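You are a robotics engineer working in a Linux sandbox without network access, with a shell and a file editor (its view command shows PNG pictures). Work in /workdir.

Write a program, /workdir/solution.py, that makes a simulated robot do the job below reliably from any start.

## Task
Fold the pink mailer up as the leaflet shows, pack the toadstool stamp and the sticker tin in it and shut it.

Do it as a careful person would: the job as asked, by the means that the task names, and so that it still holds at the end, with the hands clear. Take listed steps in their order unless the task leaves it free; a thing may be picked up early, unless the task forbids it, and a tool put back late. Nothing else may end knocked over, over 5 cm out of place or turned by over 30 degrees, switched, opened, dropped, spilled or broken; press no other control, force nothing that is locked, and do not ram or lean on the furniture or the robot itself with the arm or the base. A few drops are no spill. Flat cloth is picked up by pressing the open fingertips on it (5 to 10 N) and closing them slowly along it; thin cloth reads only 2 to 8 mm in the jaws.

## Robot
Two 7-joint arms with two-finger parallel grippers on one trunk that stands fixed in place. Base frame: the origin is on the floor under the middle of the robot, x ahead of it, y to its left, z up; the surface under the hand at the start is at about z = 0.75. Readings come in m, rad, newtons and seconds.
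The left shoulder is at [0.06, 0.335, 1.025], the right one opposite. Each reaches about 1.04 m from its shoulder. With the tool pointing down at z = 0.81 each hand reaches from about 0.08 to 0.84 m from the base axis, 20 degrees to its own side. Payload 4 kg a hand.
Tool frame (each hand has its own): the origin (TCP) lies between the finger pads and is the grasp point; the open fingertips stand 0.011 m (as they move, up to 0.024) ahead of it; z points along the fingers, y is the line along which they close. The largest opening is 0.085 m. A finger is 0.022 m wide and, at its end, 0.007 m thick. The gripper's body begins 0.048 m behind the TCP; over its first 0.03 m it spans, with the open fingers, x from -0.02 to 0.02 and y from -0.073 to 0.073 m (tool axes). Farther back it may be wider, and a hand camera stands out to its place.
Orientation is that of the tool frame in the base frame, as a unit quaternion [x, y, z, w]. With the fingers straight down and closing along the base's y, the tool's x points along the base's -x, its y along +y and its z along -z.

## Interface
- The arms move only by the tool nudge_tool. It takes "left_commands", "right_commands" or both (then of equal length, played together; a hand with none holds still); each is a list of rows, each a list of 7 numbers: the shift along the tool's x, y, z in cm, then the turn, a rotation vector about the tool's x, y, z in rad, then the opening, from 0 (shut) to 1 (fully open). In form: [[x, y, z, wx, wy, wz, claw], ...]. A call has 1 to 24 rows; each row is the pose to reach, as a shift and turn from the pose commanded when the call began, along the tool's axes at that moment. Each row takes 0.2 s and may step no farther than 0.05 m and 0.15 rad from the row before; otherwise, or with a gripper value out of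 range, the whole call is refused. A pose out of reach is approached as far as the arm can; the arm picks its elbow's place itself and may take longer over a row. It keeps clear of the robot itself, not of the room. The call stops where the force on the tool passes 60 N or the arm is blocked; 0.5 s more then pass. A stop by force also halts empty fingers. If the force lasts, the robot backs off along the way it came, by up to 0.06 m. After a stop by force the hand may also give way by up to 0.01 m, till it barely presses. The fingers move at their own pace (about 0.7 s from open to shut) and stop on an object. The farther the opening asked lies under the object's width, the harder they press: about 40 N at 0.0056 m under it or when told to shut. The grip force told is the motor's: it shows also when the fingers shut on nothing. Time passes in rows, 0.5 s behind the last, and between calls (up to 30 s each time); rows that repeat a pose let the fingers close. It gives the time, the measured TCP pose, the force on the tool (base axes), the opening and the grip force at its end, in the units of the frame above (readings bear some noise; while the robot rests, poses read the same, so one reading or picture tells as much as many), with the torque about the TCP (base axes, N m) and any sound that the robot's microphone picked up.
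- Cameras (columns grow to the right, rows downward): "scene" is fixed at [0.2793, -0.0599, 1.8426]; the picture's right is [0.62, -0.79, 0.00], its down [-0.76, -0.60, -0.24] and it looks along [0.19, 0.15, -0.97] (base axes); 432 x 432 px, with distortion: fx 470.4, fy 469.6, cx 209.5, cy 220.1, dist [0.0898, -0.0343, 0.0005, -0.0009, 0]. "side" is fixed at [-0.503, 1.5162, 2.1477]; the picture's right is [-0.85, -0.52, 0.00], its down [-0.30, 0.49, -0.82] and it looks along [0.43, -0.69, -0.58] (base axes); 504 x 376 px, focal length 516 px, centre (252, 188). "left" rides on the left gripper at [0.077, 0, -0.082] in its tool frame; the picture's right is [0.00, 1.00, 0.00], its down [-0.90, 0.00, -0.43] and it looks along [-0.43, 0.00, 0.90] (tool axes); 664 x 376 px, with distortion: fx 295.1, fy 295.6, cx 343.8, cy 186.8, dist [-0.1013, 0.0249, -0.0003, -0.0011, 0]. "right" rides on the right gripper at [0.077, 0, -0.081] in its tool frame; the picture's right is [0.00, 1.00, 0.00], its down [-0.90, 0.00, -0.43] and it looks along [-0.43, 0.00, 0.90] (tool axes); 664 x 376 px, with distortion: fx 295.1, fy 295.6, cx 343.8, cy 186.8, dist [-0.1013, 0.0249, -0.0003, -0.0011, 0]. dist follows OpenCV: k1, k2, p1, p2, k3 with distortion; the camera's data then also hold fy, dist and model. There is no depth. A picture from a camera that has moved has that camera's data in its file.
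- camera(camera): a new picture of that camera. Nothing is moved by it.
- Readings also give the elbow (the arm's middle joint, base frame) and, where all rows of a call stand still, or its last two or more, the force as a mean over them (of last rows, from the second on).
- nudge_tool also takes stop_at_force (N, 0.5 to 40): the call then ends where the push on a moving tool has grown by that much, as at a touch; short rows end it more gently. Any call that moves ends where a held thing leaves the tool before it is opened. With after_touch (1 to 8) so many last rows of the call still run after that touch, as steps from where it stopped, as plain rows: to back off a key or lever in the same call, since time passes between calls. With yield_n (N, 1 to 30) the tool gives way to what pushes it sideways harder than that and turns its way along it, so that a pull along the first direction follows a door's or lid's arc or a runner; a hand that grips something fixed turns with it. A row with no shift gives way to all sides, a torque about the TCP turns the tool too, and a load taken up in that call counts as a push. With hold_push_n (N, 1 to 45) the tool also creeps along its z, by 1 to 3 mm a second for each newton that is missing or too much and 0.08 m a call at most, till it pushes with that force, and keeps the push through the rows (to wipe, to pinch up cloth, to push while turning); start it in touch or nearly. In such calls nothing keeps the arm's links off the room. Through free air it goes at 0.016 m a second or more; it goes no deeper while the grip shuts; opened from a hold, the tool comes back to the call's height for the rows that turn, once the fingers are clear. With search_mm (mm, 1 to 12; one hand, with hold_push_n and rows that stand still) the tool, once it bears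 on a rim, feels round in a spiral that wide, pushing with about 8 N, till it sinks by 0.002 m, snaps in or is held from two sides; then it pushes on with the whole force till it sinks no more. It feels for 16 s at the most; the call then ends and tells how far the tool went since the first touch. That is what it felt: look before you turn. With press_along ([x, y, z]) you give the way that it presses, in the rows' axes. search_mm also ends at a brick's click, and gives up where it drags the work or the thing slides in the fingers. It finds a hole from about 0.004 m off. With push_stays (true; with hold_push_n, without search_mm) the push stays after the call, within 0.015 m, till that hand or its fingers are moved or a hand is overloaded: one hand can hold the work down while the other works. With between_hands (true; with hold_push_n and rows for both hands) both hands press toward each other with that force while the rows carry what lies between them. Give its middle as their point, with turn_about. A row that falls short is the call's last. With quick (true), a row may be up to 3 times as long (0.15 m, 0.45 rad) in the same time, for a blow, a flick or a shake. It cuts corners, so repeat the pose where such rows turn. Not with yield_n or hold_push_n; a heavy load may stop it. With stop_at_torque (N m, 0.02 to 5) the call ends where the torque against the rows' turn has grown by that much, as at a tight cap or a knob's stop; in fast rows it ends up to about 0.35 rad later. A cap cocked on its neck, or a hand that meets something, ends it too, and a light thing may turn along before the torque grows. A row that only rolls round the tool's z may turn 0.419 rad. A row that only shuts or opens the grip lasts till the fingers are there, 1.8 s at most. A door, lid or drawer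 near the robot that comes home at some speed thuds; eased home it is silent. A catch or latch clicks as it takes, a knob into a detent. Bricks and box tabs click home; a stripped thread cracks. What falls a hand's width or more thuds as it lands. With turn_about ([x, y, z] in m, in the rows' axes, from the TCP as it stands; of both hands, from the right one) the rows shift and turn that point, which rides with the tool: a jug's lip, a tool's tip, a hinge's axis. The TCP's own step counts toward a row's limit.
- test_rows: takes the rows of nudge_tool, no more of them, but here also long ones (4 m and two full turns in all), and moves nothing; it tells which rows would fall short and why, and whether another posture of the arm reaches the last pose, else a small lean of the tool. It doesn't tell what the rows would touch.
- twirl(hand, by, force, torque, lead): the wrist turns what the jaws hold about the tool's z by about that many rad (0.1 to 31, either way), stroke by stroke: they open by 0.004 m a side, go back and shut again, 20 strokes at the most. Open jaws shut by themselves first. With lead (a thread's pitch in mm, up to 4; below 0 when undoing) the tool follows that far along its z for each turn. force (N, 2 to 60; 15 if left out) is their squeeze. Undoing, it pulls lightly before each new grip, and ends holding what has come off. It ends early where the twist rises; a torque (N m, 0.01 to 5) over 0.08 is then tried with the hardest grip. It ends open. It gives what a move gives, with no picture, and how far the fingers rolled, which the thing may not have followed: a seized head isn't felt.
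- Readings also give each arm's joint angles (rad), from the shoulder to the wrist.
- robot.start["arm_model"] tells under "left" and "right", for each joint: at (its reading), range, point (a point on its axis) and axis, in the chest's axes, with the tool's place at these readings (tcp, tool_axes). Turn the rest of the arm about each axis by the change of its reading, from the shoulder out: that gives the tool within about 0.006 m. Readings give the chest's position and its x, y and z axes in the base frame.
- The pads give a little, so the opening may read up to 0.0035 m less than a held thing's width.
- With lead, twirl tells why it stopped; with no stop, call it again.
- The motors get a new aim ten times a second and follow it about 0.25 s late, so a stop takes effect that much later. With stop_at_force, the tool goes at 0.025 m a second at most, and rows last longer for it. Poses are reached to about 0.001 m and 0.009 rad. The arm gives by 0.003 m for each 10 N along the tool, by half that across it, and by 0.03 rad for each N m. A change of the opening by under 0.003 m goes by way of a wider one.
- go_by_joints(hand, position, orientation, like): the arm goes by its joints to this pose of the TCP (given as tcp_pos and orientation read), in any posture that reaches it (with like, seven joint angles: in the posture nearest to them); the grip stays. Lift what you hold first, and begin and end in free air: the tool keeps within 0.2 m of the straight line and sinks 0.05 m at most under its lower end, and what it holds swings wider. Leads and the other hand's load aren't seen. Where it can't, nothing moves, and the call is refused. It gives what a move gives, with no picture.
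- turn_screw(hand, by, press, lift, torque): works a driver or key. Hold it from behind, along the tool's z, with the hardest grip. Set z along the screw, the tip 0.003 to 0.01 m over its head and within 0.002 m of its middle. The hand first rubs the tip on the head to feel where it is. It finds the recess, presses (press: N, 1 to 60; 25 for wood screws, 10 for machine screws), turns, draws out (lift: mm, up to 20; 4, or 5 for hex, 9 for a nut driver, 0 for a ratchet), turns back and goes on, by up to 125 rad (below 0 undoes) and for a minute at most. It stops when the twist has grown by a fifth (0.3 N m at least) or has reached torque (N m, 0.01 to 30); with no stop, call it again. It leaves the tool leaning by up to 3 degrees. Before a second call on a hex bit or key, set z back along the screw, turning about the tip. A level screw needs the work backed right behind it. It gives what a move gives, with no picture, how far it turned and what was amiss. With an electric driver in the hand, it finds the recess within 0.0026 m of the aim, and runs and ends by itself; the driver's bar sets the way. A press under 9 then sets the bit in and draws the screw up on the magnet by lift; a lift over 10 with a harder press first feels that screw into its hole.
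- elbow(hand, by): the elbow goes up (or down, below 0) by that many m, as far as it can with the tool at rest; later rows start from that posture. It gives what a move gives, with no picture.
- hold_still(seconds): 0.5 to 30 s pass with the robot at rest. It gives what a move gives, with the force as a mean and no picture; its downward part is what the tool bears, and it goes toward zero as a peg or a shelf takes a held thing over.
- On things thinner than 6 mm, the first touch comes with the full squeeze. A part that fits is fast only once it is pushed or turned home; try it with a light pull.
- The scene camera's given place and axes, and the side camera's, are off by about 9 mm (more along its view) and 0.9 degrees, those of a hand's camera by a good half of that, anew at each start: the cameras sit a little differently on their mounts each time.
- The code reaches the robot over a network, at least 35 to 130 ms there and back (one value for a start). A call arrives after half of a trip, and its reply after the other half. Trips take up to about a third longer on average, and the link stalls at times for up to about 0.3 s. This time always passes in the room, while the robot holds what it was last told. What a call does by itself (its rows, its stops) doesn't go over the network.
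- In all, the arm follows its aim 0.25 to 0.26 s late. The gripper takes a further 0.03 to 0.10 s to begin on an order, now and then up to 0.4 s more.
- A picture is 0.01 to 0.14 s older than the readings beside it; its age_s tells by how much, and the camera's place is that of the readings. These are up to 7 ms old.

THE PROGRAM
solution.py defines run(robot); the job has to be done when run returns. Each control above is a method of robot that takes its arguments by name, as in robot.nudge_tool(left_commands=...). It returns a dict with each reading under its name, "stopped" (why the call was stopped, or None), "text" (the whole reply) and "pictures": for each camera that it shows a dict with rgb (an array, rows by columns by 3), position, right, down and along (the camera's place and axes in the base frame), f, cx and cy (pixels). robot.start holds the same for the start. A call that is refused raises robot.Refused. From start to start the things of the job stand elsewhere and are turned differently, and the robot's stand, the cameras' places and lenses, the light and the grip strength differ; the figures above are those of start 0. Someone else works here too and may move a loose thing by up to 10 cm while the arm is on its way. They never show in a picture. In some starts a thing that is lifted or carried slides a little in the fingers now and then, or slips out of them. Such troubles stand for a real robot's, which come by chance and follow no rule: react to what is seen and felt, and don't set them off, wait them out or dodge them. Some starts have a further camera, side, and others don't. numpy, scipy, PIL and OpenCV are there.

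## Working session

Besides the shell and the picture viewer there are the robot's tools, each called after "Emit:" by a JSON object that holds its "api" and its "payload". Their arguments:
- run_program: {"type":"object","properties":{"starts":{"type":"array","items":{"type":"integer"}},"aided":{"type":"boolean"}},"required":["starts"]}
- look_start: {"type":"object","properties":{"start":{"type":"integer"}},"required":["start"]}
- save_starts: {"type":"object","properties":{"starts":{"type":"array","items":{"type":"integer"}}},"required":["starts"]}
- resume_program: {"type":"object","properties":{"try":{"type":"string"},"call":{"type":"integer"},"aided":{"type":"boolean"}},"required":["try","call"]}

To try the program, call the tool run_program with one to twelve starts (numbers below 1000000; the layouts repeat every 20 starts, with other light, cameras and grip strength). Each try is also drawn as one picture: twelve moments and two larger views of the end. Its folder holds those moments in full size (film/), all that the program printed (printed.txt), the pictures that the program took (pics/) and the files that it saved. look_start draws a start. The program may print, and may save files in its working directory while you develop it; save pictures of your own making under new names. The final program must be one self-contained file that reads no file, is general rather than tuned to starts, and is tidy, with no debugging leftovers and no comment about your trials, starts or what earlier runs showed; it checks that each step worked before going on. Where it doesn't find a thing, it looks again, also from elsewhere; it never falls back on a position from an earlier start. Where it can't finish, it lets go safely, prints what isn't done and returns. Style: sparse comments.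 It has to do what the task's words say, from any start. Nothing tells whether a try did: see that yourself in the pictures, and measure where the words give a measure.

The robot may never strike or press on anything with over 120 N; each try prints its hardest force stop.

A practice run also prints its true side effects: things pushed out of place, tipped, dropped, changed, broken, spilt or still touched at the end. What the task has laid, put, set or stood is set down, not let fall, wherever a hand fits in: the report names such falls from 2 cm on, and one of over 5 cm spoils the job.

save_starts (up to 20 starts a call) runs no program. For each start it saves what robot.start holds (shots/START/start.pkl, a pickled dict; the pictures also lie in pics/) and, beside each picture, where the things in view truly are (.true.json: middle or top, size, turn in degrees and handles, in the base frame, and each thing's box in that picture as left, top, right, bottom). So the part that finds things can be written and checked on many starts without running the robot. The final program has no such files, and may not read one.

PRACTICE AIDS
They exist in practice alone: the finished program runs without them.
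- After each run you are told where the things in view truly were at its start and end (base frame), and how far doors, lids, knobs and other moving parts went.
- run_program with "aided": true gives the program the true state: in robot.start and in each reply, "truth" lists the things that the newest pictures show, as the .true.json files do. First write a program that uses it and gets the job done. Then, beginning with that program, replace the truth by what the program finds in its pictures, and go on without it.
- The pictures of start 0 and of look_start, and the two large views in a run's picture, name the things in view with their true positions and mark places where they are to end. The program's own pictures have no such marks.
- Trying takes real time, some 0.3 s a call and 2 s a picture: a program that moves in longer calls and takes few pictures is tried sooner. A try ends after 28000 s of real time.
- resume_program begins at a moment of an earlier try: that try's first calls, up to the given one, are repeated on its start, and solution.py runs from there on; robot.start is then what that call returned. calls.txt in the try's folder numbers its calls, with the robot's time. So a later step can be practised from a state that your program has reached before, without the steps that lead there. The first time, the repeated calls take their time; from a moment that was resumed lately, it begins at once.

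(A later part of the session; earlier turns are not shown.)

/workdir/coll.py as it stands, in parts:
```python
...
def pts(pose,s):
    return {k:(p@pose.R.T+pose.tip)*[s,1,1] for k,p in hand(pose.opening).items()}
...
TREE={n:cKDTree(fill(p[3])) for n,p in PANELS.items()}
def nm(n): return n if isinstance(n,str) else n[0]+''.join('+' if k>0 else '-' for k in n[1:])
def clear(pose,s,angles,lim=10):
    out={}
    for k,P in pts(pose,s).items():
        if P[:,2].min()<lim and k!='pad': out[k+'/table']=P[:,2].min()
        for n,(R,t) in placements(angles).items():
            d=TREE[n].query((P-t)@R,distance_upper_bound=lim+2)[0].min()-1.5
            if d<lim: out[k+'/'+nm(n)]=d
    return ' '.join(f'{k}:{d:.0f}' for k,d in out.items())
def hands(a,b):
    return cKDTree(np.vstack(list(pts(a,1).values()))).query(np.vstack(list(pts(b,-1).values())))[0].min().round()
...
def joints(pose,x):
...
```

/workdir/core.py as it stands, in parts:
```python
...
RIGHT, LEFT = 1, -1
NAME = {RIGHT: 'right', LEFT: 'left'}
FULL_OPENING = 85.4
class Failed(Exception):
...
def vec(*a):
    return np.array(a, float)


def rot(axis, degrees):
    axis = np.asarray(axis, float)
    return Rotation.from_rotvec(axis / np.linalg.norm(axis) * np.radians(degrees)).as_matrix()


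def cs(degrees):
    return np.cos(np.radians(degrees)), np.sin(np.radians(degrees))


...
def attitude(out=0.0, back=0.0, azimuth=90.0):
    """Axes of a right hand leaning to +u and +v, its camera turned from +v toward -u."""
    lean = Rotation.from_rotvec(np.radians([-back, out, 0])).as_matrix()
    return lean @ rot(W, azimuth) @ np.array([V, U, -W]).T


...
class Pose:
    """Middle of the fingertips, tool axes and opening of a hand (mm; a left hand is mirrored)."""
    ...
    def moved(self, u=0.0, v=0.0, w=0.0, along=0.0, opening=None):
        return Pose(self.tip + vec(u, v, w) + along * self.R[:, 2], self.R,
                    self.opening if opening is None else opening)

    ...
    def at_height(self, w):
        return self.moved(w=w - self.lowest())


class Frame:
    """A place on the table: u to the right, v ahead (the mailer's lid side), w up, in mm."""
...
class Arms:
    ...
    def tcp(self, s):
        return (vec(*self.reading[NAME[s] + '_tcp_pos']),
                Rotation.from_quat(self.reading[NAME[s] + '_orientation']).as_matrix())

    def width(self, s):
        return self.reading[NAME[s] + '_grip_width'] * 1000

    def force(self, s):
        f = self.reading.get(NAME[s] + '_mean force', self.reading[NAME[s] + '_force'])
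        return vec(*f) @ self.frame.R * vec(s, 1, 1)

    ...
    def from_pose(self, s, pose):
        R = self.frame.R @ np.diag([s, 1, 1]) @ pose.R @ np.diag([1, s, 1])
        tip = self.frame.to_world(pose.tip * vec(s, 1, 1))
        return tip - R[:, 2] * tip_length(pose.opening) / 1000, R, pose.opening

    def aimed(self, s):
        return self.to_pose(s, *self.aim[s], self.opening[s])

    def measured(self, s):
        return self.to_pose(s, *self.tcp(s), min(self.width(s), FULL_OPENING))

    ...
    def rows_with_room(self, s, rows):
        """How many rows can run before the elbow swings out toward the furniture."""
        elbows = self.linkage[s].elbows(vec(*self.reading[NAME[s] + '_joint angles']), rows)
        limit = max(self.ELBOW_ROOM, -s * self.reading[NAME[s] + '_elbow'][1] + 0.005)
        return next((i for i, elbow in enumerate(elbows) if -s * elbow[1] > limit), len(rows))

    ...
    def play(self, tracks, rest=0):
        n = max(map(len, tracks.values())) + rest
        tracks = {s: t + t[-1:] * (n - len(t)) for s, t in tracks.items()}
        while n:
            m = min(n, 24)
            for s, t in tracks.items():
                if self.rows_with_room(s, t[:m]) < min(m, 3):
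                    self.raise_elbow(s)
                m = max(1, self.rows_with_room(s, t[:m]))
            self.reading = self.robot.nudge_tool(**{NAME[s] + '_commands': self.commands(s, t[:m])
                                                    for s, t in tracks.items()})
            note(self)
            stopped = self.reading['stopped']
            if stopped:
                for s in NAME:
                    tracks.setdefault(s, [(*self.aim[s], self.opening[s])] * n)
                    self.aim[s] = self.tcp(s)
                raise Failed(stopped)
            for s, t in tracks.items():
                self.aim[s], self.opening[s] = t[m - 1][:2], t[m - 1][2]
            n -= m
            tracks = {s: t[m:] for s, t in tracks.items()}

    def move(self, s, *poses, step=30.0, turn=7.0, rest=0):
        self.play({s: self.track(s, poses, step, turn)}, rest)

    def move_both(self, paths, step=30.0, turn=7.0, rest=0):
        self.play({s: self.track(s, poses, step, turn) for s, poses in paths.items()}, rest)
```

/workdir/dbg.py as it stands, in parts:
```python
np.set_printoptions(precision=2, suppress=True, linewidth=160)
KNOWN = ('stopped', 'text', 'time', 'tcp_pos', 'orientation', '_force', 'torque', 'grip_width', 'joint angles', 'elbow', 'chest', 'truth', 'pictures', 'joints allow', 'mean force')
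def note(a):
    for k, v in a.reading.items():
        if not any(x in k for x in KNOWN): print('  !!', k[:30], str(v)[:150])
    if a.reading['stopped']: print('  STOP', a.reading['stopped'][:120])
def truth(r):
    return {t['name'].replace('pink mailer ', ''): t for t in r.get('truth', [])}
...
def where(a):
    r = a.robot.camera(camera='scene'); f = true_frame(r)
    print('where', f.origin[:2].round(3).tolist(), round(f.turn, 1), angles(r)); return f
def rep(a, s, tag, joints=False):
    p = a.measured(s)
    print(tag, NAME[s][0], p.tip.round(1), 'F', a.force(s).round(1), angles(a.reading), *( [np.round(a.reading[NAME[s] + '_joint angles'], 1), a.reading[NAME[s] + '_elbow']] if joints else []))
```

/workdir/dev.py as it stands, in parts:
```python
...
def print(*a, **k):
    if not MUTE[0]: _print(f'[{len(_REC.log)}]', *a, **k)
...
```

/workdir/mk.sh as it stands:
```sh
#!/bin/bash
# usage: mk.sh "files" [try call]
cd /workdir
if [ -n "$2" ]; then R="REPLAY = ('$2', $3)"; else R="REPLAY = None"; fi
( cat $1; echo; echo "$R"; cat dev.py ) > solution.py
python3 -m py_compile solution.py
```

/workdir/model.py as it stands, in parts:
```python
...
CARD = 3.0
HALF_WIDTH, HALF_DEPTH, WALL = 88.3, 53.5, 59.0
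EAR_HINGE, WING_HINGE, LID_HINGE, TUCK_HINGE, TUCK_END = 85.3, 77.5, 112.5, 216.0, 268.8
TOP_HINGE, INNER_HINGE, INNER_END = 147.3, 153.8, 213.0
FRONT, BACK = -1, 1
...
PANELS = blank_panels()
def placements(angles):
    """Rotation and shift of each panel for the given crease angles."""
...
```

Emit:
{"api": "run_program", "payload": {"starts": [5], "aided": true}}

```text
start 5: the program ran to its end; ended at 73 s after 32 calls; force stops 1, the hardest at 80 N; side effects: mailer lid is still touched; mailer left side is still touched; picture: runs/018_start5/film.png
truly, at the start (base frame, m): pink mailer middle [0.426, -0.031, 0.751], turned -92.0 degrees; toadstool stamp middle [0.508, 0.376, 0.759], turned -102.0 degrees; pink mailer inside top [0.43, -0.031, 0.753], turned -92.0 degrees; sticker tin middle [0.428, -0.413, 0.758], turned -43.0 degrees; pink mailer right inner wall middle [0.419, -0.214, 0.751], turned to 0.0 degrees (shut 90.0, open 0.0); pink mailer left inner wall middle [0.433, 0.152, 0.751], turned to 0.0 degrees (shut 90.0, open 0.0); pink mailer left back ear middle [0.512, 0.074, 0.751], turned to 0.0 degrees (shut 90.0, open 0.0); pink mailer left wall top middle [0.432, 0.12, 0.751], turned to 0.0 degrees (shut 90.0, open 0.0); pink mailer right wall top middle [0.42, -0.182, 0.751], turned to 0.0 degrees (shut 90.0, open 0.0); pink mailer left outer wall middle [0.431, 0.087, 0.751], turned to -0.0 degrees (shut 90.0, open 0.0); pink mailer right back ear middle [0.503, -0.142, 0.751], turned to 0.0 degrees (shut 90.0, open 0.0); pink mailer left lid wing middle [0.595, 0.061, 0.751], turned to 0.0 degrees (shut 90.0, open 0.0); pink mailer right outer wall middle [0.421, -0.149, 0.751], turned to -0.0 degrees (shut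 90.0, open 0.0); pink mailer right lid wing middle [0.587, -0.136, 0.751], turned to 0.0 degrees (shut 90.0, open 0.0); pink mailer right front ear middle [0.34, -0.136, 0.751], turned to -0.0 degrees (shut 90.0, open 0.0); pink mailer left front ear middle [0.349, 0.081, 0.751], turned to -0.0 degrees (shut 90.0, open 0.0)
truly, at the end (base frame, m): pink mailer middle [0.445, -0.017, 0.751], turned -85.0 degrees; toadstool stamp middle [0.508, 0.376, 0.759], turned -102.0 degrees; pink mailer inside top [0.449, -0.016, 0.753], turned -85.0 degrees; sticker tin middle [0.428, -0.413, 0.758], turned -43.0 degrees; pink mailer left wall top middle [0.433, 0.134, 0.752], turned to 1.0 degrees (shut 90.0, open 0.0); pink mailer tuck flap middle [0.401, -0.02, 0.757], turned to -22.3 degrees (shut 90.0, open 0.0); pink mailer left outer wall middle [0.436, 0.101, 0.751], turned to -0.0 degrees (shut 90.0, open 0.0); pink mailer lid middle [0.473, -0.014, 0.783], turned to 137.5 degrees (shut 90.0, open 0.0); pink mailer left inner wall middle [0.43, 0.166, 0.752], turned to 0.1 degrees (shut 90.0, open 0.0); pink mailer left lid wing middle [0.463, 0.084, 0.785], turned to -6.0 degrees (shut 90.0, open 0.0); pink mailer left front ear middle [0.355, 0.085, 0.752], turned to 1.3 degrees (shut 90.0, open 0.0); pink mailer front wall middle [0.363, -0.023, 0.751], turned to 0.0 degrees (shut 90.0, open 0.0); pink mailer back wall middle [0.509, -0.012, 0.779], turned to 69.9 degrees (shut 90.0, open 0.0); pink mailer left back ear middle [0.499, 0.096, 0.778], turned to 0.2 degrees (shut 90.0, open 0.0); pink mailer right lid wing middle [0.479, -0.113, 0.785], turned to -5.9 degrees (shut 90.0, open 0.0); pink mailer right outer wall middle [0.455, -0.134, 0.752], turned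 to 0.2 degrees (shut 90.0, open 0.0)
truly, parts that move: pink mailer right inner wall turns from 90 (shut) to 0 (open) degrees: 0 at the start, 0 to 0 on the way, 0 at the end; pink mailer left inner wall turns from 90 (shut) to 0 (open) degrees: 0 at the start, 0 to 0.1 on the way, 0.1 at the end; pink mailer left back ear turns from 90 (shut) to 0 (open) degrees: 0 at the start, 0 to 0.2 on the way, 0.2 at the end; pink mailer left wall top turns from 90 (shut) to 0 (open) degrees: 0 at the start, 0 to 1 on the way, 1 at the end; pink mailer right wall top turns from 90 (shut) to 0 (open) degrees: 0 at the start, 0 to 0.1 on the way, 0.1 at the end; pink mailer left outer wall turns from 90 (shut) to 0 (open) degrees: -0 at the start, -0.1 to -0 on the way, -0 at the end; pink mailer right back ear turns from 90 (shut) to 0 (open) degrees: 0 at the start, 0 to 0.1 on the way, 0.1 at the end; pink mailer left lid wing turns from 90 (shut) to 0 (open) degrees: 0 at the start, -6 to 0.1 on the way, -6 at the end
 -0.8  1.6  0.5  0.9  1.6] [0.4006, -0.3824, 1.2651]
[9] moved r [ 54.2 -38.4   4.8] F [ 4.5  6.7 16.9] 416,-15 -4 t0 
[11]   !! right hand out of reach, appro row 1
[13] where [0.415, -0.014] -4.9 415,-14 -5 t0 
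[15] hold l [ 22.8 -18.2   7.4] F [ 9.9 -3.4 29.5] 415,-15 -5 t0  [ 0.   0.9 -0.5  1.9 -0.3  0.5  1.6] [0.3773, 0.3252, 1.2992]
[17] down r [ -1.  288.3  -0.3] F [-0.   0.1  0.5] 415,-15 -5 t0  [ 0.3  1.3 -0.4  0.5  0.4  1.4  2.6] [0.4446, -0.2029, 1.1429]
[18] in 2.7 r [ -0.4 282.2  -0.1] F [-1.   5.4  0.4] 415,-15 -5 t0 
[19] roll r [ -0.1 281.9   4.8] F [-0.6  5.9  0.2] 415,-15 -5 t0 bw=1 l=2
[20] yaw r [  2.6 281.4   3.8] F [0.4 5.1 0.2] 415,-16 -5 t0 bw=1 l=2
[21]   !! right hand out of reach, appro row 4 (row 4: joint 4 at its end (1 is at the shoulder); short by 0.005 m and 0.105 rad)
[21] ramp r [  2.5 277.8  14. ] F [0.1 8.1 0.8] 415,-16 -5 t0 bw=3 l=4
[22] up r [  3.9 207.7 103.5] F [ 0.1  0.8 -0.3] 413,-17 -6 t0 bw=12 l=41 tf=6 [ 0.3  1.1 -0.5  0.7  0.3  1.5  2.5] [0.4197, -0.2388, 1.223]
[23] 85 r [ -0.3  76.2 154.8] F [-0.4  3.1 -0.3] 413,-17 -6 t0 bw=30 l=78 tf=1
[25]   !! right hand out of reach, appro row 2 (row 2: joint 4 at its end (1 is at the shoulder); short by 0.019 m and 0.0 rad)
[25] off r [  3.7 269.9  65.9] F [-0.4 -0.3  0.3] 413,-17 -6 t0 bw=10 l=37 tf=1
[28]   !! left hand out of reach, approa row 1
[30] hold l [125.8 -24.5   9.5] F [ 7.3 -1.4 19.5] 413,-17 -6 t0 bw=10 l=36 tf=1 [-0.2  0.9 -0.4  1.9 -0.7  0.7  2.2] [0.3827, 0.4178, 1.2855]
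[32]   !! stops so far 1, the hardest at 80 N
[32]   STOP stopped in row 20 (right hand): the force on the tool passed its limit at 80 N (the readings are from after the stop); t
Traceback (most recent call last):
  File "solution.py", line 445, in run
    try: _run(_REC)
         ~~~~^^^^^^
  File "solution.py", line 409, in run
    raise_wall(arms, RIGHT, BACK)
    ~~~~~~~~~~^^^^^^^^^^^^^^^^^^^
  File "solution.py", line 387, in raise_wall
    arms.move(s, path[0].moved(*flap.n * 8), *path, rest=2); rep(arms, s, '135', True)
    ~~~~~~~~~^^^^^^^^^^^^^^^^^^^^^^^^^^^^^^^^^^^^^^^^^^^^^^
  File "solution.py", line 205, in move
    self.play({s: self.track(s, poses, step, turn)}, rest)
    ~~~~~~~~~^^^^^^^^^^^^^^^^^^^^^^^^^^^^^^^^^^^^^^^^^^^^^
  File "solution.py", line 198, in play
    raise Failed(stopped)
<run_path>.Failed: stopped in row 20 (right hand): the force on the tool passed its limit at 80 N (the readings are from after the stop); the commanded pose is now the measured one
```

```bash
cd /workdir; head -12 runs/018_start5/printed.txt | cut -c1-170; python3 - <<'EOF'
import pickle
d=pickle.load(open('runs/018_start5/log.pkl','rb'))
for i,(n,k,r) in enumerate(d['log'][:14]):
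    print(i+1,n,{a:(len(b) if isinstance(b,list) else b) for a,b in k.items()},r.get('time'),r.get('right_joint angles'),r.get('right_elbow'),[ (a,b) for a,b in r.items() if 'reach' in a or 'elbow' in a[:8]])
print(d['log'][10][2]['text'][-900:])
EOF
```

```text
[3] press2 r [ 82.3 -21.    5.2] F [ 2.9 -3.7 21.3] 426,-31 -2 t0  [-0.1  0.9 -0.8  1.9  0.5  0.7  1.4] [0.3706, -0.3809, 1.3016]
[4] moved r [81.5 17.9  4.9] F [ 2.9 -9.  22.1] 430,-32 9 t0 
[6] where [0.43, -0.033] 9.4 430,-33 9 t0 
[8] press2 r [82.8 20.3  5. ] F [ 3.8 -3.8 19. ] 430,-33 9 t0  [-0.1  1.  -0.8  1.6  0.5  0.9  1.6] [0.4006, -0.3824, 1.2651]
[9] moved r [ 54.2 -38.4   4.8] F [ 4.5  6.7 16.9] 416,-15 -4 t0 
[11]   !! right hand out of reach, appro row 1
[13] where [0.415, -0.014] -4.9 415,-14 -5 t0 
[15] hold l [ 22.8 -18.2   7.4] F [ 9.9 -3.4 29.5] 415,-15 -5 t0  [ 0.   0.9 -0.5  1.9 -0.3  0.5  1.6] [0.3773, 0.3252, 1.2992]
[17] down r [ -1.  288.3  -0.3] F [-0.   0.1  0.5] 415,-15 -5 t0  [ 0.3  1.3 -0.4  0.5  0.4  1.4  2.6] [0.4446, -0.2029, 1.1429]
[18] in 2.7 r [ -0.4 282.2  -0.1] F [-1.   5.4  0.4] 415,-15 -5 t0 
[19] roll r [ -0.1 281.9   4.8] F [-0.6  5.9  0.2] 415,-15 -5 t0 bw=1 l=2
[20] yaw r [  2.6 281.4   3.8] F [0.4 5.1 0.2] 415,-16 -5 t0 bw=1 l=2
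1 nudge_tool {'right_commands': 9, 'left_commands': 9} 2.5 [-0.922, 0.34, -1.138, 1.937, 0.162, 1.021, 1.778] [0.1338, -0.4433, 1.4205] []
2 nudge_tool {'right_commands': 10, 'left_commands': 10} 5.2 [-0.157, 0.845, -0.782, 1.913, 0.469, 0.674, 1.398] [0.3683, -0.3866, 1.3092] []
3 nudge_tool {'right_commands': 6, 'left_commands': 6} 7.1 [-0.145, 0.857, -0.764, 1.916, 0.483, 0.654, 1.391] [0.3706, -0.3809, 1.3016] []
4 nudge_tool {'right_commands': 12, 'left_commands': 12} 10.2 [-0.157, 0.913, -0.773, 1.778, 0.475, 0.761, 1.454] [0.3821, -0.3885, 1.2866] []
5 nudge_tool {'right_commands': 11, 'left_commands': 11} 13.2 [-0.913, 0.33, -1.124, 1.937, 0.15, 1.018, 1.799] [0.1344, -0.4377, 1.4251] []
6 camera {'camera': 'scene'} None None None []
7 nudge_tool {'right_commands': 11, 'left_commands': 11} 16.5 [-0.145, 0.965, -0.822, 1.642, 0.51, 0.918, 1.637] [0.3992, -0.3874, 1.2701] []
8 nudge_tool {'right_commands': 6, 'left_commands': 6} 18.4 [-0.136, 0.974, -0.81, 1.646, 0.52, 0.901, 1.628] [0.4006, -0.3824, 1.2651] []
9 nudge_tool {'right_commands': 12, 'left_commands': 12} 21.5 [-0.087, 0.892, -0.799, 1.854, 0.531, 0.735, 1.494] [0.3828, -0.3628, 1.2919] []
10 nudge_tool {'right_commands': 9, 'left_commands': 9} 24.2 [-0.548, 0.595, -1.049, 1.81, 0.354, 1.049, 1.721] [0.2535, -0.4584, 1.376] []
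11 elbow {'hand': 'right', 'by': 0.2} 26.2 [-0.192, 0.414, -0.461, 1.82, -0.019, 0.998, 2.096] [0.2212, -0.3668, 1.4088] [('right hand out of reach, approached as far as the arm can', 'row 1')]
12 nudge_tool {'right_commands': 3, 'left_commands': 3} 27.6 [-0.358, 0.333, -0.433, 1.756, -0.038, 1.101, 2.224] [0.1858, -0.3829, 1.4221] []
13 camera {'camera': 'scene'} None None None []
14 nudge_tool {'left_commands': 11} 30.6 [-0.356, 0.333, -0.433, 1.754, -0.037, 1.103, 2.224] [0.1858, -0.3829, 1.4221] []
time: 26.2
left_tcp_pos: [0.379, 0.1772, 0.9404]
left_orientation: [-0.545, 0.833, -0.075, -0.061]
left_force: [-0.2, -0.8, -0.5]
left_wrist_torque: [-0.03, -0.01, -0.03]
left_grip_width: 0.0
left_grip_force: 24.9
left_joint angles: [-0.143, 0.255, -0.508, 2.0, -0.086, 0.873, 1.688]
left_elbow: [0.161, 0.3493, 1.4316]
right_tcp_pos: [0.4323, -0.2151, 0.929]
right_orientation: [0.395, 0.913, 0.063, -0.079]
right_force: [-0.3, -0.3, -0.7]
right_wrist_torque: [0.01, 0.01, 0.03]
right_grip_width: 0.0
right_grip_force: 25.8
right_joint angles: [-0.192, 0.414, -0.461, 1.82, -0.019, 0.998, 2.096]
right_elbow: [0.2212, -0.3668, 1.4088]
right hand out of reach, approached as far as the arm can: row 1
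chest position: [0.0002, 0.0001, 1.0248]
chest axes: [[1.0, 0.0, 0.0], [0.0, 1.0, 0.0], [0.0, 0.0, 1.0]]
```

```bash
cd /workdir
cat > fold.py <<'EOF'


def stand_by(arms):
    frame, arms.frame = arms.frame, Frame(0.42, 0, arms.frame.origin[2])
    arms.move_both({s: [arms.aimed(s).moved(w=max(0, 150 - arms.aimed(s).tip[2]) / 2),
                        Pose((250, -10, 220), (8, 5, 100))] for s in NAME})
    arms.frame = frame


def frames_between(a, b, reach=130.0, step=15.0):
    n = int((np.linalg.norm(b.origin - a.origin) * 1000 + reach * np.radians(abs(b.turn - a.turn))) / step) + 1
    return [Frame(*(a.origin + t * (b.origin - a.origin)), a.turn + t * (b.turn - a.turn))
            for t in np.arange(1, n + 1) / n]


def slide_flat(arms, goal):
    """Slides the flat blank with a fingertip in each notch between ear and wing."""
    def notch(s, u=117.0, v=121.0, w=-0.5):
        return Pose((u, v, w), (0, 0, 110 - s * arms.frame.turn))

    arms.move_both({s: [notch(s, 140, 129, 140), notch(s, 140, 129, 20)] for s in NAME})
    arms.move_both({s: [notch(s, 140, 129), notch(s)] for s in NAME}, step=6, rest=2); rep(arms, 1, 'notch', True); rep(arms, -1, 'notch', True)
    tracks = {s: [] for s in NAME}
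    for arms.frame in frames_between(arms.frame, goal):
        for s in NAME:
            tracks[s].append(arms.from_pose(s, notch(s)))
    arms.play(tracks, rest=2); rep(arms, 1, 'slid')
    arms.move_both({s: [notch(s, 123, 123), notch(s, 123, 123, 60)] for s in NAME})
    stand_by(arms)


def hold(arms, s, u, v, lean, force=28.0):
    """Presses the card straight down on the table."""
    pose = Pose((u, v, 0), lean).at_height(CARD)
    arms.move(s, pose.moved(along=-110), pose.moved(along=-15))
    pose = pose.moved(*pose.R[:2, 2] * -force / 4, -1.5 - force / 3)
    arms.move(s, pose, step=5, rest=3)
    for _ in range(3):
        error = arms.force(s) - force * W
        rep(arms, s, 'hold', _ == 0)
        if np.linalg.norm(error[:2]) < 0.1 * force and abs(error[2]) < 0.2 * force:
            break
        pose = pose.moved(*np.clip(error * vec(0.5, 0.5, 0.33), -5, 5))
        arms.move(s, pose, rest=3)


def let_go(arms, s, distance=100.0):
    pose = arms.measured(s).at_height(CARD + 5)
    pose = Pose(pose.tip, arms.aimed(s).R, arms.opening[s])
    arms.move(s, pose, pose.moved(along=-distance))


class Flap:
    """Hand poses at a flap that turns up about a crease of the base."""
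    GAP = 51.0

    def __init__(self, outward, crease, length, azimuth, lean, push):
        self.n, self.e = outward, np.cross(W, outward)
        self.crease, self.length, self.lean, self.push = crease, length, lean, push
        self.upright = attitude(0, 0, azimuth)

    def point(self, angle, radius, outside=0.0):
        c, s = cs(angle)
        return self.n * (self.crease + radius * c + outside * s) + W * (CARD / 2 + radius * s - outside * c)

    def pose(self, at, lean, margin=0.0, gap=GAP, yaw=0.0, roll=0.0, finger=0):
        """The fingers' side touches `at`, `margin` above their tips."""
        R = rot(self.e, lean) @ rot(W, yaw) @ rot(self.n, roll) @ self.upright
        aside = finger * (gap / 2 + 7) * self.e
        return Pose(at + aside, R, gap, self.upright.T @ (aside - 11 * self.n + margin * W))

    def at_edge(self, radius, yaw, roll):
        return self.pose(self.point(0, radius), 0, yaw=yaw, roll=roll, finger=np.sign(yaw)).at_height(-0.8)


def lift_flap(arms, s, flap, until=45.0):
    """One fingertip raises the flat flap's edge by friction, then the other gets under it."""
    start = flap.at_edge(flap.length + 7, 4, 0)
    arms.move(s, start.moved(w=100), start.moved(w=15))
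    arms.move(s, start, step=4, rest=2); rep(arms, s, 'down', True)
    radius = flap.length - flap.push * 0.6
    for _ in range(4):
        arms.move(s, flap.at_edge(radius, 4, 0), step=3, rest=3); rep(arms, s, f'in {flap.length - radius:.1f}')
        missing = flap.push - arms.force(s) @ flap.n
        if abs(missing) < 0.2 * flap.push:
            break
        radius -= missing * 0.6
    give = (flap.push - missing) * 0.6
    arms.move(s, *[flap.at_edge(radius - roll / 15, 4, roll) for roll in np.linspace(1, 7.5, 7)],
              *[flap.at_edge(radius - 0.5, yaw, 7.5) for yaw in (2, 0, -2, -4)], rest=2); rep(arms, s, 'yaw')
    path = []
    for height in np.r_[9.5:23:1.5]:
        k = min(1, (height - 8) / 6)
        lean = min(flap.lean, 2.6 * (height - 8))
        path.append(flap.pose(flap.point(np.degrees(np.arcsin(height / flap.length)), radius + give * lean / 70),
                              lean, 8, yaw=4 * (k - 1), roll=7.5 * (1 - k), finger=-1))
    arms.move(s, *path, rest=2); rep(arms, s, 'ramp', True)
    angles = np.linspace(np.degrees(np.arcsin(25 / flap.length)), until, int(flap.length / 20) + 4)
    arms.move(s, *[flap.pose(flap.point(a, flap.length - 2), flap.lean, 8 + a / 5) for a in angles], rest=2); rep(arms, s, 'up', True)


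def sweep(flap, way, gap=Flap.GAP):
    """Poses along (angle, radius, lean) marks; the fingers push the edge first, later the face."""
    way = np.array(way, float)
    poses = []
    for angle in np.linspace(way[0, 0], way[-1, 0], int(abs(way[-1, 0] - way[0, 0]) / 6) + 2):
        radius, lean = (np.interp(angle, way[:, 0], way[:, i]) for i in (1, 2))
        if angle + lean < 90:
            poses.append(flap.pose(flap.point(angle, flap.length, CARD / 2), lean, flap.length - radius, gap))
        else:
            poses.append(flap.pose(flap.point(angle, radius, CARD / 2), lean, 0, gap))
    return poses


BACK_FLAP = Flap(V, HALF_DEPTH, TUCK_END - HALF_DEPTH, 180, 35, 4.0)
FRONT_FLAP = Flap(-V, HALF_DEPTH, WALL, 180, 32, 8.0)


def start_wall(arms, s, e):
    flap = BACK_FLAP if e == BACK else FRONT_FLAP
    L = flap.length
    hold(arms, -s, 10, -20 * e if e == BACK else -5, (15, -20, 40) if e == BACK else (30, 0, 90), 25 if e == BACK else 32)
    lift_flap(arms, s, flap)
    path = sweep(flap, [(22, L - 18, flap.lean), (50, L - 20, flap.lean), (95, L - 20, 25)])
    arms.move(s, *path[5:], rest=2); rep(arms, s, '95')
    arms.move(s, *path[::-1], path[0].moved(*flap.n * 10), path[0].moved(*flap.n * 10, along=-40)); rep(arms, s, 'off')
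    let_go(arms, -s)


def overfold_wall(arms, s, e, rest):
    flap = BACK_FLAP if e == BACK else FRONT_FLAP
    L = flap.length
    hold(arms, -s, 134, -25 * e, (40, 0, 60 if e == BACK else 90), 20)
    if e == BACK:
        way = [(rest - 12, L - 22, 30), (100, L - 25, 25), (120, 150, 20), (132, 90, 15), (135, 47, 15)]
    else:
        way = [(rest - 15, L - 18, 30), (80, L - 14, 25), (135, 47, 0)]
    path = sweep(flap, way)
    arms.move(s, path[0].moved(*flap.n * 8, along=-30), path[0].moved(*flap.n * 8))
    arms.move(s, *path, step=18, rest=2); rep(arms, s, '135', True)
    for angle in (143, 150, 155, 160):
        arms.move(s, flap.pose(flap.point(angle, 47, CARD / 2), way[-1][2] * (160 - angle) / 25), step=3, rest=2); rep(arms, s, angle)
    back = [p for p in path[::-1] if (p.tip @ flap.n < flap.point(60, L) @ flap.n + 11)]
    arms.move(s, *back, back[-1].moved(along=-60)); rep(arms, s, 'off')
    let_go(arms, -s)
    stand_by(arms)
EOF
cat > exp.py <<'EOF'

def run(robot):
    arms = Arms(robot, Frame(0.426, -0.031, 0.75, -2.2))
    stand_by(arms)
    slide_flat(arms, Frame(0.41, 0.05, 0.75, -60))
    arms.frame = where(arms)
    start_wall(arms, RIGHT, BACK)
    arms.frame = where(arms)
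    T = truth(robot.camera(camera='scene'))
    if 'lid' in T and T['lid']['now'] > 15: return
    overfold_wall(arms, RIGHT, BACK, 45)
    where(arms)
EOF
sed -i "s/'joints allow', 'mean force')/'joints allow', 'mean force')/; s/if not any(x in k for x in KNOWN): print/if not any(x in k for x in KNOWN) and v != 'row 1': print/" dbg.py
./mk.sh "core.py model.py dbg.py fold.py exp.py"
```

```text
(no output)
```

Emit:
{"api": "run_program", "payload": {"starts": [5], "aided": true}}

```text
start 5: the program ran to its end; ended at 78 s after 33 calls; force stops 0; side effects: mailer back is still touched; mailer left roll is still touched; picture: runs/019_start5/film.png
truly, at the start (base frame, m): pink mailer middle [0.426, -0.031, 0.751], turned -92.0 degrees; toadstool stamp middle [0.508, 0.376, 0.759], turned -102.0 degrees; pink mailer inside top [0.43, -0.031, 0.753], turned -92.0 degrees; sticker tin middle [0.428, -0.413, 0.758], turned -43.0 degrees; pink mailer right inner wall middle [0.419, -0.214, 0.751], turned to 0.0 degrees (shut 90.0, open 0.0); pink mailer left inner wall middle [0.433, 0.152, 0.751], turned to 0.0 degrees (shut 90.0, open 0.0); pink mailer left back ear middle [0.512, 0.074, 0.751], turned to 0.0 degrees (shut 90.0, open 0.0); pink mailer left wall top middle [0.432, 0.12, 0.751], turned to 0.0 degrees (shut 90.0, open 0.0); pink mailer right wall top middle [0.42, -0.182, 0.751], turned to 0.0 degrees (shut 90.0, open 0.0); pink mailer left outer wall middle [0.431, 0.087, 0.751], turned to -0.0 degrees (shut 90.0, open 0.0); pink mailer right back ear middle [0.503, -0.142, 0.751], turned to 0.0 degrees (shut 90.0, open 0.0); pink mailer left lid wing middle [0.595, 0.061, 0.751], turned to 0.0 degrees (shut 90.0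, open 0.0); pink mailer right outer wall middle [0.421, -0.149, 0.751], turned to -0.0 degrees (shut 90.0, open 0.0); pink mailer right lid wing middle [0.587, -0.136, 0.751], turned to 0.0 degrees (shut 90.0, open 0.0); pink mailer right front ear middle [0.34, -0.136, 0.751], turned to -0.0 degrees (shut 90.0, open 0.0); pink mailer left front ear middle [0.349, 0.081, 0.751], turned to -0.0 degrees (shut 90.0, open 0.0)
truly, at the end (base frame, m): pink mailer middle [0.403, 0.063, 0.752], turned -144.0 degrees; toadstool stamp middle [0.508, 0.376, 0.759], turned -102.0 degrees; pink mailer inside top [0.405, 0.059, 0.753], turned -144.0 degrees; sticker tin middle [0.428, -0.413, 0.758], turned -43.0 degrees; pink mailer back wall middle [0.423, 0.035, 0.774], turned to 130.0 degrees (shut 90.0, open 0.0); pink mailer left wall top middle [0.525, 0.152, 0.751], turned to 0.5 degrees (shut 90.0, open 0.0); pink mailer left inner wall middle [0.551, 0.171, 0.752], turned to -0.0 degrees (shut 90.0, open 0.0); pink mailer left outer wall middle [0.498, 0.132, 0.751], turned to -0.0 degrees (shut 90.0, open 0.0); pink mailer lid middle [0.392, 0.077, 0.836], turned to 0.3 degrees (shut 90.0, open 0.0); pink mailer left back ear middle [0.512, 0.096, 0.775], turned to -8.1 degrees (shut 90.0, open 0.0); pink mailer left front ear middle [0.442, 0.192, 0.752], turned to 0.1 degrees (shut 90.0, open 0.0); pink mailer left lid wing middle [0.472, 0.135, 0.837], turned to 0.0 degrees (shut 90.0, open 0.0); pink mailer right back ear middle [0.338, -0.032, 0.775], turned to -8.1 degrees (shut 90.0, open 0.0); pink mailer right lid wing middle [0.312, 0.019, 0.837], turned to 0.0 degrees (shut 90.0, open 0.0); pink mailer front wall middle [0.354, 0.129, 0.752], turned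 to 0.1 degrees (shut 90.0, open 0.0); pink mailer right outer wall middle [0.307, -0.007, 0.752], turned to 0.0 degrees (shut 90.0, open 0.0)
truly, parts that move: pink mailer right inner wall turns from 90 (shut) to 0 (open) degrees: 0 at the start, 0 to 0 on the way, 0 at the end; pink mailer left inner wall turns from 90 (shut) to 0 (open) degrees: 0 at the start, 0 to 0 on the way, -0 at the end; pink mailer left back ear turns from 90 (shut) to 0 (open) degrees: 0 at the start, -22.5 to 0.1 on the way, -8.1 at the end; pink mailer left wall top turns from 90 (shut) to 0 (open) degrees: 0 at the start, 0 to 0.7 on the way, 0.5 at the end; pink mailer right wall top turns from 90 (shut) to 0 (open) degrees: 0 at the start, 0 to 0 on the way, 0 at the end; pink mailer left outer wall turns from 90 (shut) to 0 (open) degrees: -0 at the start, -0.1 to -0 on the way, -0 at the end; pink mailer right back ear turns from 90 (shut) to 0 (open) degrees: 0 at the start, -22.5 to 0.1 on the way, -8.1 at the end; pink mailer left lid wing turns from 90 (shut) to 0 (open) degrees: 0 at the start, 0 to 0 on the way, 0 at the end
  [-0.   0.7 -0.5  2.1 -0.4  0.2  1.7] [0.3383, 0.3508, 1.3396]
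[10] hold l [ 12.5 -22.8   6.8] F [-0.6 -0.8 21. ] 411,55 -51 t0 
[12] down r [  0.1 288.7   0.1] F [-0.1  0.1 -0. ] 411,55 -51 t0  [-0.1  1.  -0.7  1.4  0.7  1.   1.5] [0.4125, -0.3685, 1.248]
[13] in 2.4 r [ -0.5 282.4   0.2] F [-1.   3.   0.6] 411,55 -51 t0 
[14] in 3.0 r [ -0.4 282.4   0.2] F [-0.9  4.1  0.9] 410,55 -51 t0 
[15] yaw r [  1.7 281.6   4.6] F [-0.7  3.9 -0.2] 410,55 -51 t0 bw=1 l=1
[16] ramp r [ -0.2 271.3  11. ] F [ 0.3  1.1 -0.1] 410,55 -51 t0 bw=4 l=4 [-0.3  1.3 -1.   1.   0.4  1.4  1.9] [0.4456, -0.4587, 1.1305]
[17] up r [  0.  204.6 133.4] F [-0.1  0.9 -0. ] 410,55 -51 t0 bw=34 l=13 tf=5 [-0.3  1.1 -1.1  1.1  0.3  1.4  1.7] [0.4199, -0.4442, 1.2165]
[18] 95 r [  0.2  48.3 192.5] F [-0.1  0.4  0. ] 410,55 -51 t0 bw=87 l=10 tf=4
[19] off r [  0.8 284.5  92.1] F [ 0.4  0.3 -0.6] 410,55 -51 t0 bw=39 tf=1
[21] where [0.41, 0.055] -50.9 410,55 -51 t0 bw=38 tf=1
[24] hold l [139.2 -25.    8.7] F [ 1.7 -2.9 11.4] 410,55 -51 t0 bw=38 tf=1 [-0.1  1.1 -0.4  1.2 -0.1  1.4  1.9] [0.4349, 0.3875, 1.2049]
[25] hold l [139.3 -25.1   8.6] F [ 0.2 -1.7 17.3] 410,55 -51 t0 bw=38 tf=1
[28] 135 r [ 0.5 32.8 33.2] F [-0.2  0.9  2.6] 410,55 -51 t0 bw=133 [ 0.1  1.  -0.8  1.6  0.5  0.9  1.2] [0.3965, -0.2865, 1.2714]
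[29] 143 r [ 0.3 30.5 30.9] F [0.6 4.3 5.2] 410,55 -51 t0 bw=138 lbe=-4 rbe=-4
[30] 150 r [-0.1 28.5 29.2] F [1.4 5.6 8.3] 409,56 -51 t0 bw=142 lbe=-11 rbe=-11
[31] 155 r [-0.6 27.3 28.1] F [ 1.7  6.3 11. ] 409,56 -51 t0 bw=144 lbe=-16 rbe=-16
[32] 160 r [-0.2 26.1 26.6] F [ 1.7  7.  15.2] 409,56 -51 t0 bw=147 lbe=-22 rbe=-22
[33]   STOP stopped in row 4 (right hand): the held thing left the tool; the commanded pose is now the measured one
Traceback (most recent call last):
  File "solution.py", line 482, in run
    try: _run(_REC)
         ~~~~^^^^^^
  File "solution.py", line 446, in run
    overfold_wall(arms, RIGHT, BACK, 45)
    ~~~~~~~~~~~~~^^^^^^^^^^^^^^^^^^^^^^^
  File "solution.py", line 433, in overfold_wall
    arms.move(s, *back, back[-1].moved(along=-60)); rep(arms, s, 'off')
    ~~~~~~~~~^^^^^^^^^^^^^^^^^^^^^^^^^^^^^^^^^^^^^
  File "solution.py", line 205, in move
    self.play({s: self.track(s, poses, step, turn)}, rest)
    ~~~~~~~~~^^^^^^^^^^^^^^^^^^^^^^^^^^^^^^^^^^^^^^^^^^^^^
  File "solution.py", line 198, in play
    raise Failed(stopped)
<run_path>.Failed: stopped in row 4 (right hand): the held thing left the tool; the commanded pose is now the measured one
```

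```bash
cd /workdir; head -8 runs/019_start5/printed.txt | cut -c1-150; python3 - <<'EOF'
import pickle
d=pickle.load(open('runs/019_start5/log.pkl','rb'))
for n,k,r in d['log'][-2:]: print(r['left_force'],r['left_tcp_pos'],r['stopped'])
EOF
cat > earopt.py <<'EOF'
exec(open('coll.py').read())
import itertools,sys
def ear_pose(e,phi,att,r=33):
    c,s=cs(phi); d=vec(c,-e*s,0); t=vec(-s,-e*c,0); R=attitude(*att)
    h=11*abs(R[:,0]@t)+7*abs(R[:,1]@t)+1.5
    return Pose(vec(EAR_HINGE,e*(HALF_DEPTH+1.5),0)+r*d-h*t,R).at_height(5)
def minclear(pose,A,ear):
    best=99;who=''
    for k,P in pts(pose,1).items():
        if k=='pad': P=P[::4]
        for n,(R,t) in A.items():
            if n=='base' or (n[0] in('outer','top','inner')) or (len(n)>1 and n[0] in ('ear','wing') and n[1]<0) or (k=='pad' and n[0] in ('ear','wall')): continue
            d=TREE[n].query((P[::2]-t)@R,distance_upper_bound=25)[0].min()-1.5
            if k=='finger' and n==ear: d*=2
            if d<best: best,who=d,k+'/'+nm(n)
    return best,who
if __name__=='__main__':
  for e in (1,-1):
    for phi in (0,45,90,135,172):
        A=placements({('wall',1):82,('wall',-1):82,('ear',1,e):phi,('ear',1,1):phi if e==1 else 92})
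        res=[]
        for att in itertools.product((0,15,30,45),(-30,-20,-10,0,10,20),(30,60,90,120,150,175)):
            c,w=minclear(ear_pose(e,phi,att),A,('ear',1,e)); res.append((min(c,12)-0.04*abs(att[0])-0.06*abs(att[1])-0.01*abs(att[2]-120),att,round(c),w))
        res.sort(reverse=True); print(e,phi,[(r[1],r[2]) for r in res[:6]])
EOF
time python3 earopt.py
```

```text
[3] notch r [117.  121.8  -0.4] F [-0.1 -0.2  0.3] 426,-31 -2 t0  [-0.   0.9 -0.6  1.6  0.7  0.9  1.1] [0.3896, -0.343, 1.2855]
[3] notch l [116.6 119.9  -0.3] F [-0.2 -0.2  0. ] 426,-31 -2 t0  [ 0.3  0.9 -0.3  1.4  0.3  0.8  1.2] [0.3695, 0.2365, 1.2893]
[4] slid r [117.1 121.8  -0.2] F [ 0.  -0.2 -0. ] 409,56 -51 t0 
[7] where [0.41, 0.055] -50.7 410,55 -51 t0 
[9] hold l [ 12.5 -22.9   6.7] F [ 1.3 -7.8 22.3] 410,55 -51 t0  [-0.   0.7 -0.5  2.1 -0.4  0.2  1.7] [0.3383, 0.3508, 1.3396]
[10] hold l [ 12.5 -22.8   6.8] F [-0.6 -0.8 21. ] 411,55 -51 t0 
[12] down r [  0.1 288.7   0.1] F [-0.1  0.1 -0. ] 411,55 -51 t0  [-0.1  1.  -0.7  1.4  0.7  1.   1.5] [0.4125, -0.3685, 1.248]
[13] in 2.4 r [ -0.5 282.4   0.2] F [-1.   3.   0.6] 411,55 -51 t0 
[-0.9, 1.3, 16.5] [0.5145, 0.1722, 0.777] None
[0.4, 2.0, 3.7] [0.5143, 0.1728, 0.7781] stopped in row 4 (right hand): the held thing left the tool; the commanded pose is now the measured one
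1 0 [((45, 20, 175), 11), ((45, 20, 150), 7), ((30, 20, 175), 6), ((45, 10, 175), 4), ((45, 20, 60), 5), ((30, 20, 150), 3)]
1 45 [((45, 0, 120), 14), ((45, 10, 120), 20), ((45, -10, 120), 14), ((45, 0, 30), 14), ((45, -20, 120), 12), ((45, -10, 150), 11)]
1 90 [((30, -10, 150), 13), ((45, 0, 90), 15), ((30, -10, 175), 13), ((30, -20, 150), 14), ((45, -10, 150), 13), ((45, -10, 90), 16)]
1 135 [((15, -20, 150), 14), ((30, -10, 175), 19), ((15, -20, 175), 16), ((0, -30, 175), 12), ((30, -20, 150), 16), ((30, -20, 175), 14)]
1 172 [((0, -20, 175), 15), ((15, -10, 175), 12), ((0, -10, 175), 10), ((15, -20, 175), 11), ((30, -20, 150), 11), ((30, -10, 175), 10)]
-1 0 [((0, -30, 175), 12), ((15, -30, 175), 14), ((30, -30, 175), 15), ((0, -30, 150), 10), ((15, -30, 150), 11), ((45, -30, 175), 16)]
-1 45 [((45, 0, 150), 14), ((45, 0, 175), 13), ((30, -10, 60), 14), ((30, -20, 120), 13), ((45, 0, 60), 18), ((45, -10, 120), 13)]
-1 90 [((30, 0, 120), 18), ((30, 0, 150), 15), ((30, 0, 90), 22), ((30, 0, 175), 12), ((30, 0, 60), 18), ((30, -10, 120), 18)]
-1 135 [((30, 0, 175), 14), ((30, -10, 150), 13), ((45, 0, 150), 12), ((45, 0, 175), 17), ((45, 0, 120), 11), ((45, -10, 150), 14)]
-1 172 [((0, 10, 175), 10), ((15, 20, 175), 10), ((30, 20, 175), 11), ((15, 10, 175), 9), ((30, 10, 175), 8), ((45, 20, 175), 9)]
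real	0m18.904s
user	0m18.562s
sys	0m0.179s
```

```bash
cd /workdir
python3 - <<'EOF'
s=open('core.py').read()
s=s.replace("""                for s in NAME:
                    tracks.setdefault(s, [(*self.aim[s], self.opening[s])] * n)
                    self.aim[s] = self.tcp(s)
                raise Failed(stopped)
            for s, t in tracks.items():
                self.aim[s], self.opening[s] = t[m - 1][:2], t[m - 1][2]
""","""                for s in NAME:
                    tracks.setdefault(s, [(*self.aim[s], self.opening[s])] * n)
                    self.aim[s] = self.tcp(s)
                if 'left the tool' not in stopped:
                    raise Failed(stopped)
                m = max(0, int(re.search(r'row (\\d+)', stopped).group(1)) - 2)
            else:
                for s, t in tracks.items():
                    self.aim[s], self.opening[s] = t[m - 1][:2], t[m - 1][2]
""").replace("m = max(1, self.rows_with_room(s, t[:m]))","m = max(min(m, 3), self.rows_with_room(s, t[:m]))")
open('core.py','w').write(s)
s=open('fold.py').read()
s=s[:s.index('def overfold_wall')]
s=s.replace("""    def __init__(self, outward, crease, length, azimuth, lean, push):
        self.n, self.e = outward, np.cross(W, outward)""","""    def __init__(self, outward, crease, length, azimuth, lean, push):
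        self.n, self.e = outward, np.cross(W, outward)""")
s+='''def overfold_wall(arms, s, e, rest):
    flap = BACK_FLAP if e == BACK else FRONT_FLAP
    L = flap.length
    hold(arms, -s, 134, -25 * e, (40, 0, 60 if e == BACK else 90), 20)
    if e == BACK:
        way = [(rest - 12, L - 22, 30), (100, L - 25, 25), (120, 150, 20), (132, 90, 15), (135, 47, 15)]
    else:
        way = [(rest - 15, L - 18, 30), (80, L - 14, 25), (135, 47, 0)]
    path = [p.moved(u=22) for p in sweep(flap, way, 0)]
    arms.move(s, path[0].moved(*flap.n * 8, along=-40), path[0].moved(*flap.n * 8))
    arms.move(s, *path, step=18, rest=2); rep(arms, s, '135', True)
    low = flap.pose(flap.point(146, 50, CARD / 2), 0, gap=0).moved(u=10)
    for depth in range(0, 19, 3):
        arms.move(s, low.moved(w=-depth), step=3, rest=2); rep(arms, s, depth)
        if arms.force(s)[2] > 24:
            break
    back = [p for p in path[::-1] if (p.tip @ flap.n < flap.point(60, L) @ flap.n + 11)]
    arms.move(s, *back, back[-1].moved(along=-60)); rep(arms, s, 'off')
    let_go(arms, -s)
    stand_by(arms)


def slide_standing(arms, s, goal, angle):
    """Slides the mailer by its upright lid."""
    at = BACK_FLAP.point(angle, BACK_FLAP.length - 25)
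    grip = Pose(at, (0, 90 - angle, 90), FULL_OPENING)
    arms.move(s, grip.moved(u=120, along=-70), grip.moved(along=-60), grip)
    grip = grip.moved(opening=0)
    arms.move(s, grip, rest=4); rep(arms, s, f'grip {arms.width(s):.1f}', True)
    track = []
    for arms.frame in frames_between(arms.frame, goal, 100):
        track.append(arms.from_pose(s, grip))
    arms.play({s: track}, rest=2); rep(arms, s, 'slid', True)
    arms.move(s, grip.moved(opening=60), rest=3)
    arms.move(s, grip.moved(along=-50, opening=60), grip.moved(u=150, along=-60))
    stand_by(arms)


EAR_LEANS = {BACK: [(0, 45, 20, 140), (45, 45, 5, 135), (90, 35, -10, 145), (135, 20, -20, 155), (172, 10, -18, 165)],
             FRONT: [(0, 15, -25, 155), (45, 30, -10, 150), (90, 30, 0, 150), (135, 27, 5, 160), (172, 12, 14, 170)]}


def at_ear(e, angle, back_off=0.0, radius=33.0):
    marks = np.array(EAR_LEANS[e], float)
    R = attitude(*(np.interp(angle, marks[:, 0], marks[:, i]) for i in (1, 2, 3)))
    c, s = cs(angle)
    along, push = vec(c, -e * s, 0), vec(-s, -e * c, 0)
    reach = 11 * abs(R[:, 0] @ push) + 7 * abs(R[:, 1] @ push) + CARD / 2 + back_off
    return Pose(vec(EAR_HINGE, e * (HALF_DEPTH + 1.5), 0) + radius * along - reach * push, R).at_height(5.5)


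def fold_ear(arms, s, e):
    start = at_ear(e, 0, 14)
    arms.move(s, start.moved(along=-130), start.moved(along=-25))
    arms.move(s, start, step=8); rep(arms, s, 'start', True)
    for a, b in ((0, 90), (100, 150), (160, 170), (175, 180)):
        arms.move(s, *[at_ear(e, x) for x in np.arange(a, b + 1, 10)], rest=2); rep(arms, s, b, True)
    arms.move(s, *[at_ear(e, x) for x in np.arange(165, 69, -15)], at_ear(e, 70).moved(along=-100)); rep(arms, s, 'off')


SIDE_FLAP = Flap(U, HALF_WIDTH, INNER_END - HALF_WIDTH, 90, 35, 4.0)


def start_side(arms, s):
    flap, L = SIDE_FLAP, SIDE_FLAP.length
    lift_flap(arms, s, flap)
    path = sweep(flap, [(25, L - 18, flap.lean), (50, L - 20, flap.lean), (92, L - 20, 25)])
    arms.move(s, *path[5:], rest=2); rep(arms, s, '92', True)
    arms.move(s, *path[::-1], path[0].moved(u=10), path[0].moved(u=10, along=-40)); rep(arms, s, 'off')


def roll_side(arms, s, rest):
    gap = 66.0
    def finger(u, w, lean, edge=-7.0):
        """The inner fingertip's back edge (-7) or pad edge (0) at (u, w)."""
        R = attitude(lean, 0, 180)
        return Pose(vec(u, -3, w) + rot(V, lean) @ U * (gap / 2 - edge), R, gap)
    flap, L = SIDE_FLAP, SIDE_FLAP.length
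    path = [finger(*(flap.point(a, L, CARD / 2) - rot(V, 10) @ W * 16)[::2], 10) for a in np.arange(rest - 14, 80, 7)]
    arms.move(s, path[0].moved(u=10, w=50), path[0].moved(u=10))
    path += [finger(*flap.point(a, 104, CARD / 2)[::2], 10) for a in (84, 92)]
    arms.move(s, *path, rest=2); rep(arms, s, '92', True)
    for part in ((12, 24, 36), (48, 60), (72, 84, 96)):
        arms.move(s, *[finger(86 - 43 * cs(a)[1] + 2 * cs(a)[0], 61 + 43 * cs(a)[0] + 2 * cs(a)[1], 10 - a / 20) for a in part], rest=2); rep(arms, s, part[-1], True)
    arms.move(s, finger(50, 45, 4, 0), step=8, rest=2); rep(arms, s, 'down')
    arms.move(s, finger(52, 28, 2, 0), step=8, rest=2); rep(arms, s, 'down')
    for g, u in ((40, 74), (28, 78), (18, 82), (10, 85), (0, 85)):
        arms.move(s, Pose((u, -3, 26), (0, 0, 180), g), step=3, rest=3); rep(arms, s, f'shut {arms.width(s):.1f}')
'''
open('fold.py','w').write(s)
EOF
cat > exp.py <<'EOF'

def ang(arms, name, default):
    T = truth(arms.robot.camera(camera='scene'))
    return T[name]['now'] if name in T else default

def run(robot):
    arms = Arms(robot, Frame(0.426, -0.031, 0.75, -2.2))
    stand_by(arms)
    slide_flat(arms, Frame(0.41, 0.05, 0.75, -60))
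    arms.frame = where(arms)
    start_wall(arms, RIGHT, BACK)
    arms.frame = where(arms)
    T = truth(robot.camera(camera='scene'))
    overfold_wall(arms, RIGHT, BACK, 45)
    arms.frame = where(arms)
    slide_standing(arms, RIGHT, Frame(0.47, 0, 0.75, 0), ang(arms, 'back wall', 82))
    arms.frame = where(arms)
    start_wall(arms, RIGHT, FRONT)
    arms.frame = where(arms)
    overfold_wall(arms, RIGHT, FRONT, 45)
    arms.frame = where(arms)
EOF
./mk.sh "core.py model.py dbg.py fold.py exp.py" 019_start5 22; cat runs/019_start5/calls.txt | sed -n '19,25p'
```

```text
19 50.6 s nudge_tool
20 52.3 s nudge_tool
21 52.4 s camera
22 52.5 s camera
23 55.3 s nudge_tool
24 57.5 s nudge_tool
25 59.0 s nudge_tool
```

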